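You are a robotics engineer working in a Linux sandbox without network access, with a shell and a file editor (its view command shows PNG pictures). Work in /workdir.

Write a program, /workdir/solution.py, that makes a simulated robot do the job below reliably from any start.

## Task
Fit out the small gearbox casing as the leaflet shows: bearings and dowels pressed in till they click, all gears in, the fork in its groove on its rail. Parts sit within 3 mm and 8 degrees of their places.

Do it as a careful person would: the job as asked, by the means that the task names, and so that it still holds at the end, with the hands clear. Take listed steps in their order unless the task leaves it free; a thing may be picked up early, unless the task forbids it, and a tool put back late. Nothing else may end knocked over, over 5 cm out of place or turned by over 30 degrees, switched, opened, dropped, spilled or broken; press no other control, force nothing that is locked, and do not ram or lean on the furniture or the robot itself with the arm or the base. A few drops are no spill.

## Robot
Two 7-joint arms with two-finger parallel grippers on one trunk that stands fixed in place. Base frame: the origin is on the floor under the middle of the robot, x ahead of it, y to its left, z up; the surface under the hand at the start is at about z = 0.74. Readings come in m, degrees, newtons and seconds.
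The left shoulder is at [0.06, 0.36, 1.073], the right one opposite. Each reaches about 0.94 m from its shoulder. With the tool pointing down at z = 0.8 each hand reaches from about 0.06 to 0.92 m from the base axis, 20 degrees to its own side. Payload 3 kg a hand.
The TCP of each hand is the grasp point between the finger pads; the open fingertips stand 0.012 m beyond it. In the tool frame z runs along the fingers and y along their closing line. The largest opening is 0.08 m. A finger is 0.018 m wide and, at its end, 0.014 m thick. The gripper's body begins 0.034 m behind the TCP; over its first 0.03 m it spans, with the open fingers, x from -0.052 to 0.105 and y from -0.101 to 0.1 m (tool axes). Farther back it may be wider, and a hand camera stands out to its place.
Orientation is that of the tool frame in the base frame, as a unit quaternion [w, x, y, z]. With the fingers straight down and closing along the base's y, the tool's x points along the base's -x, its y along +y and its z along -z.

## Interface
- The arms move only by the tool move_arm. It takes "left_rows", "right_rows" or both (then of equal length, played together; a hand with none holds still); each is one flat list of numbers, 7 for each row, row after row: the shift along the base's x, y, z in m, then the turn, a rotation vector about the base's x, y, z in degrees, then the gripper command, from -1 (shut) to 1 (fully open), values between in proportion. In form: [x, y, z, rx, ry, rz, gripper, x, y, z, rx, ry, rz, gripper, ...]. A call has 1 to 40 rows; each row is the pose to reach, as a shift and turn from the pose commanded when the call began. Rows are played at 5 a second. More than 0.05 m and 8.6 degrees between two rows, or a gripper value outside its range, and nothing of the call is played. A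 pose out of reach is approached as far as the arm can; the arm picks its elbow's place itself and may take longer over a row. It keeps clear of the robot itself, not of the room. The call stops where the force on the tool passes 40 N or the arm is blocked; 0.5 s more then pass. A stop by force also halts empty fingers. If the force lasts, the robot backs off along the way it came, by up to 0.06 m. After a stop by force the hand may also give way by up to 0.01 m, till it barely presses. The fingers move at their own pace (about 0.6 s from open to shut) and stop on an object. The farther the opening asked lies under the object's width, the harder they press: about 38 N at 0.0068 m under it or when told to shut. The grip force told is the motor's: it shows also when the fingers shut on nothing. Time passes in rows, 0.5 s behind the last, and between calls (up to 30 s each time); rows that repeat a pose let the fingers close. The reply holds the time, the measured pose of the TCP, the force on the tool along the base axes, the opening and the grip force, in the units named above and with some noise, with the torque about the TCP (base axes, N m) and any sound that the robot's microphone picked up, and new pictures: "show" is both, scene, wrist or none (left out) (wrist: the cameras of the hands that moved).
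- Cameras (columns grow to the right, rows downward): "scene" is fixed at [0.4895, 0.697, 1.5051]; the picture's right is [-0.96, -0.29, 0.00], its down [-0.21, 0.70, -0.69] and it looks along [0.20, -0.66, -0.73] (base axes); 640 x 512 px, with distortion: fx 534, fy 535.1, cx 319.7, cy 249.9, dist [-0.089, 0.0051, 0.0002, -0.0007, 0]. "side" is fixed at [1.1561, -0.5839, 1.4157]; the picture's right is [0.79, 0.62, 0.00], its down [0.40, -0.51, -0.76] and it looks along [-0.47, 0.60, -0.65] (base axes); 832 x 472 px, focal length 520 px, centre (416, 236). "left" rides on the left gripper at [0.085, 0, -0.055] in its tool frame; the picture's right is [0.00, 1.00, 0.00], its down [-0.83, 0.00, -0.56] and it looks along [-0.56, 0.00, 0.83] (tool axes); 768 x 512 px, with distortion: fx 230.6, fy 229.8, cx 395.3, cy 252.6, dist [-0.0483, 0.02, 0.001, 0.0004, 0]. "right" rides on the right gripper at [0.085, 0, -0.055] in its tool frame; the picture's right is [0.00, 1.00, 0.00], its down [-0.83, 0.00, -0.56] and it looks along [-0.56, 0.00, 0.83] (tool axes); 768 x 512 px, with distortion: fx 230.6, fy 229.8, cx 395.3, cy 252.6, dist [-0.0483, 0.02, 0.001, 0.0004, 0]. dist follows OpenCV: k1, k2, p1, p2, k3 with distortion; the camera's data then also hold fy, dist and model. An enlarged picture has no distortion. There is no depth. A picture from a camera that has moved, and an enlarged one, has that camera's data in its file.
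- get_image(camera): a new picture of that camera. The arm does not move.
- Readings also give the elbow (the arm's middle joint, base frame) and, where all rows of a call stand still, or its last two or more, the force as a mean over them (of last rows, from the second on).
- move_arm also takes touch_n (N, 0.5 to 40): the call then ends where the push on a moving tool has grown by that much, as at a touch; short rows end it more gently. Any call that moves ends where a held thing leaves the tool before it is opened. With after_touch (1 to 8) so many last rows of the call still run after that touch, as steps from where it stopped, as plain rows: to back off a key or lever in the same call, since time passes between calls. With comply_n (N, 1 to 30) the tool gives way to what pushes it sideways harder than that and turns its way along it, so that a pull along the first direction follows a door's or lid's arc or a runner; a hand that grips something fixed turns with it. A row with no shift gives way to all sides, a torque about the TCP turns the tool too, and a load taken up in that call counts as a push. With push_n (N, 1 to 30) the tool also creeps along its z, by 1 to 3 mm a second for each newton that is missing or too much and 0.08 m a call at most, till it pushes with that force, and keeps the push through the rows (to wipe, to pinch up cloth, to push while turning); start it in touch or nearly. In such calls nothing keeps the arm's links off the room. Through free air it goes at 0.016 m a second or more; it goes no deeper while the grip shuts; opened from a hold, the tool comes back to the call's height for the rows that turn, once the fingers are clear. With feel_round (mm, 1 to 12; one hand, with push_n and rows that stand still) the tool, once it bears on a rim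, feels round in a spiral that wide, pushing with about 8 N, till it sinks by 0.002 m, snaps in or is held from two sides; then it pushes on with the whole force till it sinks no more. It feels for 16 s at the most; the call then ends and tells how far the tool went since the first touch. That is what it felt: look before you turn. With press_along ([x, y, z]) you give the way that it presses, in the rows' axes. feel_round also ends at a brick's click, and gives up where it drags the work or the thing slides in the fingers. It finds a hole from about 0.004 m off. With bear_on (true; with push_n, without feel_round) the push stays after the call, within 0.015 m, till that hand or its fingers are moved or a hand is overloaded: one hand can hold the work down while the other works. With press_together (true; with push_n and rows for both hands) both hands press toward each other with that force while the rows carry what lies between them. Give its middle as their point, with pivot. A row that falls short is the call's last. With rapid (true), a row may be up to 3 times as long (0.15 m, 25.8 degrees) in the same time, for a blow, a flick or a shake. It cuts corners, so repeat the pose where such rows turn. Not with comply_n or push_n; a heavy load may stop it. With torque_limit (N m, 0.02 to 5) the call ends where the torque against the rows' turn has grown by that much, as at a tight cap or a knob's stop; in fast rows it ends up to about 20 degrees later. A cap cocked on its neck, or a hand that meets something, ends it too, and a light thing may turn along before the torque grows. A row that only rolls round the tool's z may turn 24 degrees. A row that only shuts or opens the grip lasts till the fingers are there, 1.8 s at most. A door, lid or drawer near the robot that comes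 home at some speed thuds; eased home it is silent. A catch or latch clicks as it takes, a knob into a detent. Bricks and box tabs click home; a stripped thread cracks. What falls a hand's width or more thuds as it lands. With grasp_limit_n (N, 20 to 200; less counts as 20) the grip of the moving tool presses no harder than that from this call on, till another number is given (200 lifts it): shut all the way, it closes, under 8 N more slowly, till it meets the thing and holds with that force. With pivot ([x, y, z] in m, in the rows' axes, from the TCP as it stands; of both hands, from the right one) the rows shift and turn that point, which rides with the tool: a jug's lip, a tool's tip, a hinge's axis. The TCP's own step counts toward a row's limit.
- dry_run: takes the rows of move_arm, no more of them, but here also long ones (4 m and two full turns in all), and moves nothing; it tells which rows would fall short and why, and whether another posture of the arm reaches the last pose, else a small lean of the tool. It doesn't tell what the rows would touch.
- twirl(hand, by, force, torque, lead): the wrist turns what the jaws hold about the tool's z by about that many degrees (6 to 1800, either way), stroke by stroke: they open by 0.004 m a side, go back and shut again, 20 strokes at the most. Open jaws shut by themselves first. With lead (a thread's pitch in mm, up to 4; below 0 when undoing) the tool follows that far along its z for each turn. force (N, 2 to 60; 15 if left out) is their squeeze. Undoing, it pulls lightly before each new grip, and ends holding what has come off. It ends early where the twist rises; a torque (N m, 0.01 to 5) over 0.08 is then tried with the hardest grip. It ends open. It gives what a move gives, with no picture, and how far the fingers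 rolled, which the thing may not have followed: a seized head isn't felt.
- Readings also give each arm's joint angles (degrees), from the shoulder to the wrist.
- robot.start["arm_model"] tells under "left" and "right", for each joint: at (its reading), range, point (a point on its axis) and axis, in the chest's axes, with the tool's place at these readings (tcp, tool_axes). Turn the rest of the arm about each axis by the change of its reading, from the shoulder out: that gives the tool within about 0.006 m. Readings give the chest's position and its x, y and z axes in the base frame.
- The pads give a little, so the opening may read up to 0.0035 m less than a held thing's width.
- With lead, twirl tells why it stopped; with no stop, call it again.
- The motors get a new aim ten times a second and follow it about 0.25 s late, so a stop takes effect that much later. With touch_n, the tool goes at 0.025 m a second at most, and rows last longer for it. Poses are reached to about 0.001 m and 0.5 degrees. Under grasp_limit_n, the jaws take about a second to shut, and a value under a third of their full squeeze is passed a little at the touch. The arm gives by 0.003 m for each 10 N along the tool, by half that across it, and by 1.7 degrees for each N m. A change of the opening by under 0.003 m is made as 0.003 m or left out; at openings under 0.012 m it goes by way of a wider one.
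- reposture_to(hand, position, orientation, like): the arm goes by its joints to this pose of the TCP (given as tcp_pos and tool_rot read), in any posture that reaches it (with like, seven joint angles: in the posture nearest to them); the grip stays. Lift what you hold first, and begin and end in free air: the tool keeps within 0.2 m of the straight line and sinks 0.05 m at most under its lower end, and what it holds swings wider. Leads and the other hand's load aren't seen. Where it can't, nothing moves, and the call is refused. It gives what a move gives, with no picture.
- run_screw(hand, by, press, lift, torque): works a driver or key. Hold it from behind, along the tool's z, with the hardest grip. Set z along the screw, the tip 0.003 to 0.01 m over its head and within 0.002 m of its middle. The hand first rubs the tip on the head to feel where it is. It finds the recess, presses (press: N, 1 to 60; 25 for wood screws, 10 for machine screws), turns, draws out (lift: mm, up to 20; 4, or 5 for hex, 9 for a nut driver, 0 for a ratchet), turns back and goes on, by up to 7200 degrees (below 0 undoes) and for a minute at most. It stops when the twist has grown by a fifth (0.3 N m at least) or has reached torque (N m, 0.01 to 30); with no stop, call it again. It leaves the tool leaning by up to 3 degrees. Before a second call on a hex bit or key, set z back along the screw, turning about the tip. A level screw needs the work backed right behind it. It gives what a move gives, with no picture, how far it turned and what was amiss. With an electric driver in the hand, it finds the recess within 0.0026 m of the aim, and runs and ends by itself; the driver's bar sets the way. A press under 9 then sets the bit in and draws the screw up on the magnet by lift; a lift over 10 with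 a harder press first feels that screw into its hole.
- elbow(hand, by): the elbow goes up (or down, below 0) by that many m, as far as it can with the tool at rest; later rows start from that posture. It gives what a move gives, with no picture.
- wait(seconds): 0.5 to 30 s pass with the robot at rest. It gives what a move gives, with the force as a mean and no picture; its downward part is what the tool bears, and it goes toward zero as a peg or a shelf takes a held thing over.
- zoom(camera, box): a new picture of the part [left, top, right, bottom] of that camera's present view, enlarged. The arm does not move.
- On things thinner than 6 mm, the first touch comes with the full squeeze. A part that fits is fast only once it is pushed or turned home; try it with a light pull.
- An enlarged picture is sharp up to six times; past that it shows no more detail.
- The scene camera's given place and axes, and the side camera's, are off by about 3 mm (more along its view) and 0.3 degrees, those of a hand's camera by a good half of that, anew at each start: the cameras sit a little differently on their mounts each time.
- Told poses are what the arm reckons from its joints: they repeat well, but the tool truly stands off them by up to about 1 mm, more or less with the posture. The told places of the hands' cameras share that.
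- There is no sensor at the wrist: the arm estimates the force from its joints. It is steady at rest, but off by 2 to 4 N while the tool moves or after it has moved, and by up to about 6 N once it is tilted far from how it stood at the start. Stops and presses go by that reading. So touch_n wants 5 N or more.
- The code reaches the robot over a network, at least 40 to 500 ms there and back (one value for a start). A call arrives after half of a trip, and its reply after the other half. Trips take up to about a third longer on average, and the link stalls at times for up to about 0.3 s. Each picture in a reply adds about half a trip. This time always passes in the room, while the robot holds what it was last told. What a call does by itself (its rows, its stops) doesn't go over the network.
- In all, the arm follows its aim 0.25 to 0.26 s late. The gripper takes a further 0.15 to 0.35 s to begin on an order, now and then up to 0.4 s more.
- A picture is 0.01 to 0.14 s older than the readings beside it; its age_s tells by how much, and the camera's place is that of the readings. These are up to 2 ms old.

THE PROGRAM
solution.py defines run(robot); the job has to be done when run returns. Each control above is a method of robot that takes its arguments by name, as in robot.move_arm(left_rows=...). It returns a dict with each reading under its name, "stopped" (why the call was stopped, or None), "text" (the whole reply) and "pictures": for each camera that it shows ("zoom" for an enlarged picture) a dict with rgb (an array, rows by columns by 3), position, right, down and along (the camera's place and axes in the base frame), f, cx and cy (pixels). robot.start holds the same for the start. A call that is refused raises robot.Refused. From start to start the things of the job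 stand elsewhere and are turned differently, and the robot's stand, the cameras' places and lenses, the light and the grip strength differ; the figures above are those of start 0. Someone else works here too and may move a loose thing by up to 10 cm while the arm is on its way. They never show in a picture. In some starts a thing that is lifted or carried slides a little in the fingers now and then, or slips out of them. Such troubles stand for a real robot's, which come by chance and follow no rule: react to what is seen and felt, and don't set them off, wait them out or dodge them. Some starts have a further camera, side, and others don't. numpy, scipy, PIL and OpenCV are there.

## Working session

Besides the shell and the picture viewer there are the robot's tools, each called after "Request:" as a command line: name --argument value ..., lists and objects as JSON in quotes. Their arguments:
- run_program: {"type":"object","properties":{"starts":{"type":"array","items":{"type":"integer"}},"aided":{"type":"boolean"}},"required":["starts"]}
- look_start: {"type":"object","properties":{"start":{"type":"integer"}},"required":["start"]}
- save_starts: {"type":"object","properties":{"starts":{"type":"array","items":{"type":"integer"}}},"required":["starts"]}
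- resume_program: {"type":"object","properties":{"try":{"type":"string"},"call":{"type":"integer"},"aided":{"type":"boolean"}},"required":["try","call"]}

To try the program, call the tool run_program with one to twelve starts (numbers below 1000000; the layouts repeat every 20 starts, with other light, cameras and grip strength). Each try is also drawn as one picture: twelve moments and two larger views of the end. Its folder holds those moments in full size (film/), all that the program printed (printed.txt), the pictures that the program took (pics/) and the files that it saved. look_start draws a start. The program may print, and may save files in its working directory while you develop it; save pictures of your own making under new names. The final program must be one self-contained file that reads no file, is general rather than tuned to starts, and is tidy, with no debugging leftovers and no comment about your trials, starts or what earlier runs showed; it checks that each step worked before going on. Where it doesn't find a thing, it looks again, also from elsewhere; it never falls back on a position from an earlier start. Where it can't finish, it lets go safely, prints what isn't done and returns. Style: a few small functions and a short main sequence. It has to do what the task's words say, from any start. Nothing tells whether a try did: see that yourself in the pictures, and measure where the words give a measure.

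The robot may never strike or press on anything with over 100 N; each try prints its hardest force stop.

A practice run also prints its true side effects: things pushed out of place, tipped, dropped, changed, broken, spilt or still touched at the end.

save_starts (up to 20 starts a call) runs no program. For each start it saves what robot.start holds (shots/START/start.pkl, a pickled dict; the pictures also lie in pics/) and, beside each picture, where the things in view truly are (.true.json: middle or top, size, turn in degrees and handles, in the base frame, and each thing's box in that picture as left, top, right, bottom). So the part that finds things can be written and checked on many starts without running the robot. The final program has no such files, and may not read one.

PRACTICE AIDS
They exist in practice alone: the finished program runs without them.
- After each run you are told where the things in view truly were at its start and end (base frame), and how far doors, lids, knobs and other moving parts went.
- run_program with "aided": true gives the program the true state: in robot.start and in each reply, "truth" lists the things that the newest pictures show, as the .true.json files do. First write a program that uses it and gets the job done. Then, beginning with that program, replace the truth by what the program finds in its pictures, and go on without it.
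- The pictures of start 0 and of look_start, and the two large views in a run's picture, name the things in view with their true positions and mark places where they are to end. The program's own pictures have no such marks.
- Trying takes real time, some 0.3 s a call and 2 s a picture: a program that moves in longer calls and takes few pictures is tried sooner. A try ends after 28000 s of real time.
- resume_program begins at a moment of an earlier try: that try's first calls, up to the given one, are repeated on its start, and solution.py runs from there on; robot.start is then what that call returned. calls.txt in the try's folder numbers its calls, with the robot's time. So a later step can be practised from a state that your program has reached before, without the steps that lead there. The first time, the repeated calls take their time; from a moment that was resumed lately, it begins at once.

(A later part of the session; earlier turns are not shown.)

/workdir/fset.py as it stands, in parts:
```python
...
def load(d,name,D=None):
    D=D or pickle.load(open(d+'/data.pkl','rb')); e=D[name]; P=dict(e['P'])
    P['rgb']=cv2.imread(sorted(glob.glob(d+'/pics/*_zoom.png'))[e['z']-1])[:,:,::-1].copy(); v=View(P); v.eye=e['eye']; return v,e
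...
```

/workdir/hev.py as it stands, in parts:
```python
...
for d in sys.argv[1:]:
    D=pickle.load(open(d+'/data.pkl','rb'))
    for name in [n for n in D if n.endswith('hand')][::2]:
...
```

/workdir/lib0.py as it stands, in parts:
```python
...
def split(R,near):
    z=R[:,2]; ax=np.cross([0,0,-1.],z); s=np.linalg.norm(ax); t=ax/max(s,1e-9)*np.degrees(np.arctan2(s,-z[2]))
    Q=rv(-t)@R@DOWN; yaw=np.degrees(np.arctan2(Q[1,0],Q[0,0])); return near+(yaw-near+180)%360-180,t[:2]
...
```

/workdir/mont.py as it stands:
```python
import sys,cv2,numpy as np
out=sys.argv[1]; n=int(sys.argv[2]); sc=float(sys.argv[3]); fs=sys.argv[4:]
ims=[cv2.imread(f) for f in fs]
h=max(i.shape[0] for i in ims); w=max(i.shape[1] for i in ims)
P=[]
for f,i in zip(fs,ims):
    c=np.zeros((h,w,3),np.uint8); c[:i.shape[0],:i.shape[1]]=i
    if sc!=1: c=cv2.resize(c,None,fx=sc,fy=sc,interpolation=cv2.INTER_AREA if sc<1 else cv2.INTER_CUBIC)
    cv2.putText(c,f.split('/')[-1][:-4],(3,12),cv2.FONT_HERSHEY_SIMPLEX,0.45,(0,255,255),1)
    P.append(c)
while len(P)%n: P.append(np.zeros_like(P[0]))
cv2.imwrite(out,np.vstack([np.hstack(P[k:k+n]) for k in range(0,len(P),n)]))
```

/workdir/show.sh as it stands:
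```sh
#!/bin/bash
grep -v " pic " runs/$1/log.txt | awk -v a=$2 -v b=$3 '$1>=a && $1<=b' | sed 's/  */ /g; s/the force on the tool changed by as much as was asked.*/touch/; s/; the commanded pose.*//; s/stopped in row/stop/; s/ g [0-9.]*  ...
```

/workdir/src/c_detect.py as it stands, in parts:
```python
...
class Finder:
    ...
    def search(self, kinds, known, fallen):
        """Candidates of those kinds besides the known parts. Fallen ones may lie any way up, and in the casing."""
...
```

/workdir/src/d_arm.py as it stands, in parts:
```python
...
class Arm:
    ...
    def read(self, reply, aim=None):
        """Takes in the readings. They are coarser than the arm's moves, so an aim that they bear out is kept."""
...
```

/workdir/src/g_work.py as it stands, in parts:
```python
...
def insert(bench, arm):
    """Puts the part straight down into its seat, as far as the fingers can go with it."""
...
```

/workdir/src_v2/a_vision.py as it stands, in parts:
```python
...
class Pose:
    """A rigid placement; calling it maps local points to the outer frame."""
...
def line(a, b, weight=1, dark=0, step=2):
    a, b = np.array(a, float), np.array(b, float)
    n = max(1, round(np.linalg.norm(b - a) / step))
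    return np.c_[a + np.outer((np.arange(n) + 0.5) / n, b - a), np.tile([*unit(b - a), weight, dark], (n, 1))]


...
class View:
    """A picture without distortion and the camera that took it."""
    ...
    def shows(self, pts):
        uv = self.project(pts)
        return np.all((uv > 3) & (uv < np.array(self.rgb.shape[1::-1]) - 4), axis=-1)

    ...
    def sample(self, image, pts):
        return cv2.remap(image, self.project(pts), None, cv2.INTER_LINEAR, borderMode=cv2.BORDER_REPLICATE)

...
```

View /workdir/m1.png

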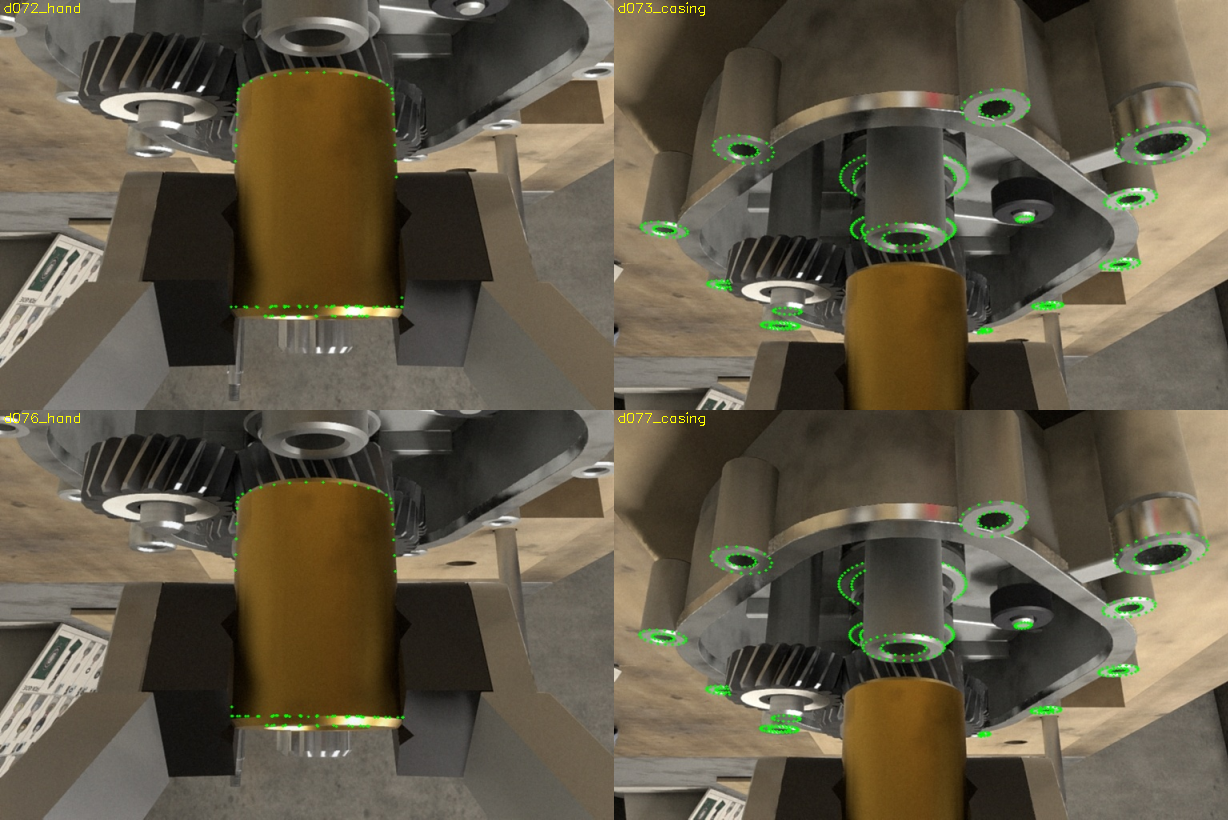

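```bash
cd /workdir && ./show.sh 019_start54 535 830 170 | grep -v "mv \|hand est\|hold \|refit" | cut -c1-150 | awk 'NR<60'; ./show.sh 019_start45 395 425 150 | grep -v "mv "
```

```text
 538 seen selector rail 0.76 (-93.7 159.6 99.0) t1
 538 plan 0.4 r pick(y-0 t1) place(y0 t0) -> selector rail contact 14.5
 542 close selector rail 0.77 (-0.05 0.90 1.61) 0.70
 542 part est (529.8 114.3 797.0) tilt 0.01 low -19.59 est-true (-0.25 -0.68 -0.03) true tilt 0.00
 542 plan 0.3 r pick(y-0 t0) place(y0 t0) -> selector rail contact 14.0
 549 !! again: the hand was stopped on its way
 549 !! the hand was stopped on its way
 552 ===== selector rail
 554 seen selector rail 1.05 (-1.54 116.5 77.7) t42; selector rail 0.96 (-98.6 140.7 119.7) t12; selector rail 1.06 (50.9 89.6 64.5) t47; selector rai
 565 seen selector rail 0.69 (72.0 75.8 14.1) t91
 572 seen selector rail 0.86 (-222.7 155.2 26.9) t76; selector rail 0.85 (-210.4 61.5 46.6) t64; selector rail 0.94 (-43.7 72.4 86.0) t45; selector ra
 572 plan 0.6 r pick(y180 t5) place(y180 t10) -> selector rail contact 14.5
 581 close selector rail 0.26 (-1.92 0.94 1.56) 14.59
 581 !! the selector rail is no longer where it was seen
 583 ===== selector rail
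 590 seen selector rail 0.76 (77.4 84.1 13.5) t92
 593 seen selector rail 0.87 (-255.5 210.3 63.8) t45; selector rail 0.90 (-255.0 46.4 63.2) t46
 603 seen selector rail 0.86 (-343.6 32.4 49.0) t58; selector rail 0.67 (-306.0 18.0 87.2) t14
 614 seen 
 619 seen selector rail 0.79 (-265.8 -64.0 64.4) t43
 631 seen selector rail 0.90 (-285.2 -159.0 48.7) t60; selector rail 0.90 (-284.4 59.1 87.9) t14
 631 !! no selector rail was found
 637 ===== selector rail
 640 untwisted right (-17.7 -40.0 -0.90 162.8 -0.50 57.0 -18.0)
 646 seen 
 650 seen selector rail 0.94 (-254.7 109.6 66.7) t46; selector rail 0.84 (-396.8 52.6 48.3) t61
 660 seen selector rail 0.85 (-337.3 94.9 47.1) t62; selector rail 0.73 (-320.9 155.9 5.3) t91
 667 seen selector rail 0.85 (-257.2 170.3 65.6) t48
 680 seen selector rail 0.89 (-260.5 254.8 48.5) t59; selector rail 0.83 (-277.0 251.3 47.6) t60; selector rail 0.76 (-269.0 47.9 79.1) t29; selector 
 692 seen selector rail 0.79 (-393.1 258.2 28.2) t74; selector rail 0.68 (-298.7 203.6 86.4) t14
 692 !! no selector rail was found
 697 ===== selector rail
 706 seen selector rail 1.06 (50.3 91.1 63.9) t47; selector rail 0.99 (-2.46 117.9 77.3) t43; selector rail 0.71 (79.8 73.8 14.2) t91
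 714 seen selector rail 0.79 (65.2 58.4 14.3) t91; selector rail 0.78 (-20.9 88.9 106.7) t14; selector rail 0.76 (29.9 85.4 106.0) t15; selector rail 
 724 seen selector rail 0.82 (52.8 76.1 13.1) t92; selector rail 0.83 (43.7 59.7 109.0) t2; selector rail 0.95 (55.6 91.6 100.0) t16; selector rail 0.
 724 plan none
 724 !! there is no room to take the selector rail
 733 ===== selector rail
 736 seen selector rail 0.73 (63.5 75.7 38.6) t75; selector rail 0.75 (32.1 85.4 106.8) t17; selector rail 0.73 (15.7 106.4 97.8) t31; selector rail 0
 748 seen 
 761 seen selector rail 0.93 (-281.9 -87.8 26.8) t77; selector rail 0.86 (-284.8 147.2 47.9) t61; selector rail 0.80 (-256.7 178.4 27.9) t75
 776 seen 
 782 seen selector rail 0.77 (-348.0 126.9 48.8) t60; selector rail 0.75 (-301.3 200.4 86.7) t14; selector rail 0.69 (-380.9 175.6 47.4) t60; selector
 793 seen 
 793 !! no selector rail was found
 795 ===== selector rail
 805 seen selector rail 1.19 (36.5 94.7 76.8) t47; selector rail 0.98 (-53.9 40.1 84.6) t44; selector rail 0.87 (-3.01 117.9 77.3) t43; selector rail 
 819 seen selector rail 0.70 (66.2 76.3 37.6) t78; selector rail 0.71 (-32.7 80.7 108.3) t12
 822 seen selector rail 1.11 (-94.6 135.2 116.0) t16; selector rail 0.79 (34.2 23.2 77.4) t47; selector rail 0.81 (-79.6 -7.1 98.5) t29; selector rail
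 830 seen selector rail 0.92 (-93.8 137.3 115.4) t16; selector rail 0.66 (7.4 109.6 75.9) t44
 830 plan 0.6 r pick(y87 t6) place(y90 t10) -> selector rail contact 14.5
 398 untwisted left (-17.8 -39.8 -0.80 162.6 -0.50 57.3 -18.2)
 408 seen reverse gear 1.13 (-119.8 -23.5 25.5) t1
 408 plan 0.7 l pick(y-0 t1) place(y-75 t0) -> reverse gear contact 8.5
 411 close reverse gear 0.09 (-1.84 1.21 -1.14) 0.86
 411 !! the reverse gear is no longer where it was seen
 413 ===== reverse gear
 414 seen reverse gear 1.13 (-105.5 69.5 24.1) t1
 419 seen reverse gear 1.10 (-106.3 68.5 24.4) t0
 419 plan 0.7 l pick(y-60 t0) place(y-75 t0) -> reverse gear contact 9.0
 422 close reverse gear 1.08 (-0.35 0.47 0.03) 0.48
 422 part est (519.4 124.2 758.7) tilt 0.00 low -0.25 est-true (0.36 -0.82 0.66) true tilt 0.00
 422 plan 0.5 l pick(y-60 t0) place(y-75 t0) -> reverse gear contact 9.0
```

```bash
cd /workdir && grep -v " pic " runs/019_start54/log.txt | awk '$1>=545 && $1<=552' | sed 's/  */ /g' | cut -c1-400; cd runs/019_start54;  python ../../mont.py ../../m1.png 3 0.62 $(grep " pic " log.txt | awk '$1==554 || $1==572 || $1==593 || $1==706 || $1==822 || $1==830' | awk '{print $3".jpg"}')
```

```text
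 546 mv r 6 touch_n at (529.8 114.3 838.0) err (0.56 -0.10 -0.70) 0.00 F (-0.60 1.30 0.90) w 15.80 g 0.00 q [31,39,16,99,-14,44,54] 
 549 mv r 16 at (530.3 113.6 934.7) err (-94.6 247.4 -35.9) 0.00 F (0.30 0.40 0.90) w 0.00 g 26.70 q [30,30,18,98,-11,53,52] stopped in row 4 (right hand): the held thing left the tool; the commanded pose is now the measured one
 549 !! again: the hand was stopped on its way
 549 !! the hand was stopped on its way
 552 ===== selector rail
```

View /workdir/m1.png

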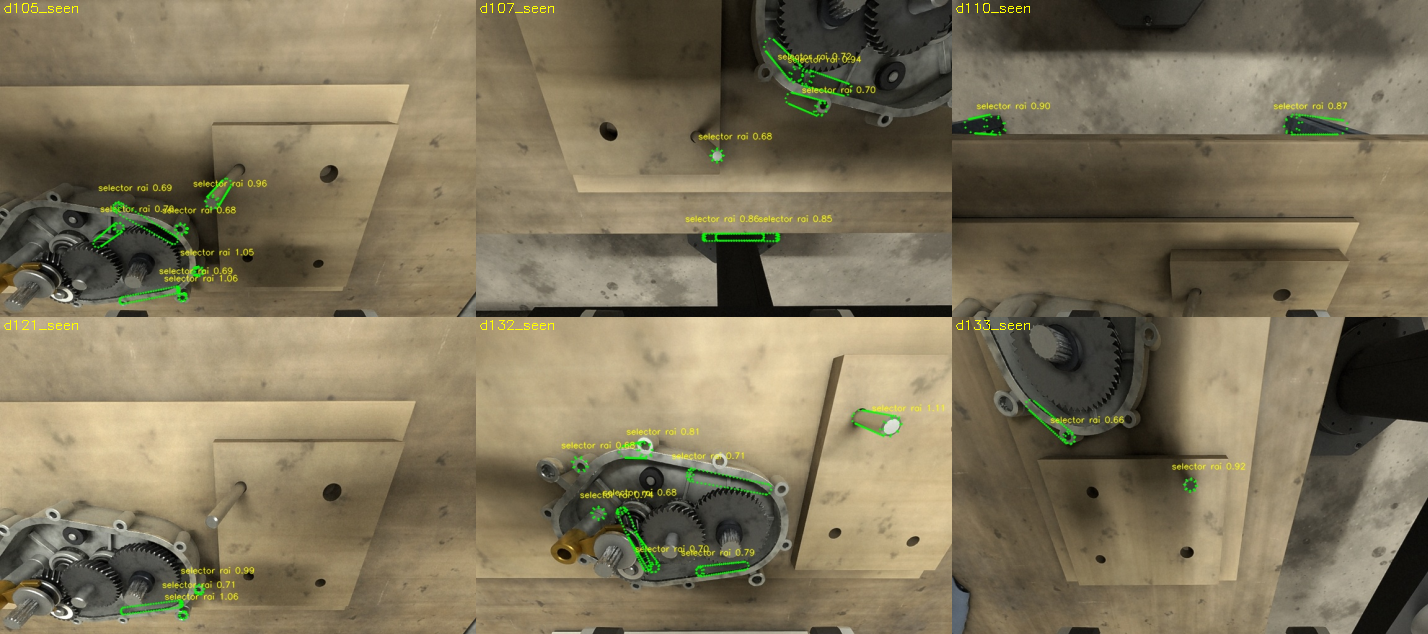

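```bash
cd /workdir && cat > drops.py <<'E'
import sys,glob,re
for d in sorted(glob.glob('runs/%s_*'%sys.argv[1])):
    try: L=[l for l in open(d+'/log.txt').read().split('\n') if ' pic ' not in l]
    except: continue
    seat='';g=None
    for i,l in enumerate(L):
        if '=====' in l: seat=l.split('=====')[1].strip()
        m=re.search(r'mv . \d+ touch_n at \((\S+) (\S+) (\S+)\)',l)
        if m: g=(l.split()[0],[float(v) for v in m.groups()])
        if 'left the tool' in l or 'has slipped' in l:
            m=re.search(r' at \((\S+) (\S+) (\S+)\)',l)
            nxt=[x for x in L[i:] if '=====' in x and seat not in x]
            fin=[x for x in L[i:] if 'part est' in x]
            f=re.search(r'est \((\S+) (\S+) (\S+)\) tilt (\S+)',fin[0]) if fin else None
            print(d[5:],l.split()[0],seat,'dt',g and int(l.split()[0])-int(g[0]),'from pick',m and [round(float(a)-b) for a,b in zip(m.groups(),g[1])],'refound',f and (int(fin[0].split()[0])-int(l.split()[0]),[round(float(a)-b) for a,b in zip(f.groups()[:2],g[1])],f.group(4)))
E
python drops.py '01[4-9]'; python - <<'E'
import json,glob
f=sorted(glob.glob('/workdir/shots/0/*.true.json')+glob.glob('/workdir/shots/0/pics/*.true.json'))
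d=json.load(open(f[0])); d=d if isinstance(d,list) else d.get('things',d)
print([t['name'] for t in d])
E
```

```text
014_start23 265 layshaft dt 3 from pick [0, 0, 95] refound (69, [128, -111], '17.84')
014_start24 422 drive shaft dt 3 from pick [0, 0, 104] refound (43, [-10, 57], '87.46')
014_start39 137 red bearing dt 2 from pick [0, 0, 21] refound (15, [-82, -255], '0.00')
019_start51 168 middle bearing dt 3 from pick [0, 0, 61] refound (17, [187, 3], '0.00')
019_start53 72 red bearing dt 4 from pick [-12, 53, 82] refound (8, [-3, 17], '0.00')
019_start54 83 red bearing dt 3 from pick [0, 0, 21] refound (19, [-125, -247], '0.00')
019_start54 377 reverse gear dt 3 from pick [-3, 9, 86] refound (12, [-1, -16], '0.00')
019_start54 473 selector fork dt 6 from pick [41, 146, 114] refound (9, [30, 163], '18.08')
019_start54 490 selector fork dt 4 from pick [9, 30, 97] refound (16, [-7, 32], '17.96')
019_start54 549 selector rail dt 3 from pick [0, -1, 97] refound (283, [1, -10], '15.75')
019_start54 878 far dowel dt 5 from pick [-75, 170, 94] refound (21, [-69, 92], '90.00')
019_start56 316 drive shaft dt 3 from pick [0, 0, 110] refound (11, [-1, 0], '0.00')
019_start56 438 far dowel dt 5 from pick [37, 73, 81] refound (14, [82, -25], '90.00')
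['ring magnet', 'final drive wheel', 'two-gear layshaft', 'reverse gear', 'grooved drive shaft', 'bronze selector fork', 'selector rail', 'red-sealed bearing', 'small sealed bearing', 'small sealed bearing', 'locating dowel', 'locating dowel', 'casing parts board', 'small gearbox casing']
```

```bash
cd /workdir && export OMP_NUM_THREADS=1 OPENBLAS_NUM_THREADS=1; cat > edge.py <<'E'
import sys,glob,pickle,cv2,numpy as np
sys.path.insert(0,'/workdir')
import os; os.chdir('/tmp'); import solution as S; os.chdir('/workdir')
tiles=[]
for d in sorted(glob.glob('runs/019_*'))[:12]:
    D=pickle.load(open(d+'/data.pkl','rb')); acc=np.zeros((200,320,3)); n=np.zeros((200,320,1))
    for name,e in D.items():
        if 'seen' not in name: continue
        v=S.View(dict(e['P'],rgb=cv2.imread(d+'/'+name+'.jpg'))); c=S.Pose(*e['casing'])
        g=np.mgrid[-500:500:5,-800:800:5]; pts=c(np.stack([g[0],g[1],0*g[0]],-1))
        m=v.shows(pts)[...,None]; acc+=m*v.sample(v.rgb,pts); n+=m
    t=(acc/np.maximum(n,1)).astype(np.uint8); cv2.line(t,(0,53),(320,53),(0,0,255),1)
    cv2.putText(t,'%s x%.0f y%.0f yaw%.0f'%(d[-2:],c.pos[0],c.pos[1],c.yaw),(3,190),0,0.45,(0,255,255),1); tiles.append(t)
cv2.imwrite('m1.png',np.vstack([np.hstack(tiles[i:i+4]) for i in range(0,12,4)]))
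E
python edge.py
```

```text
(no output)
```

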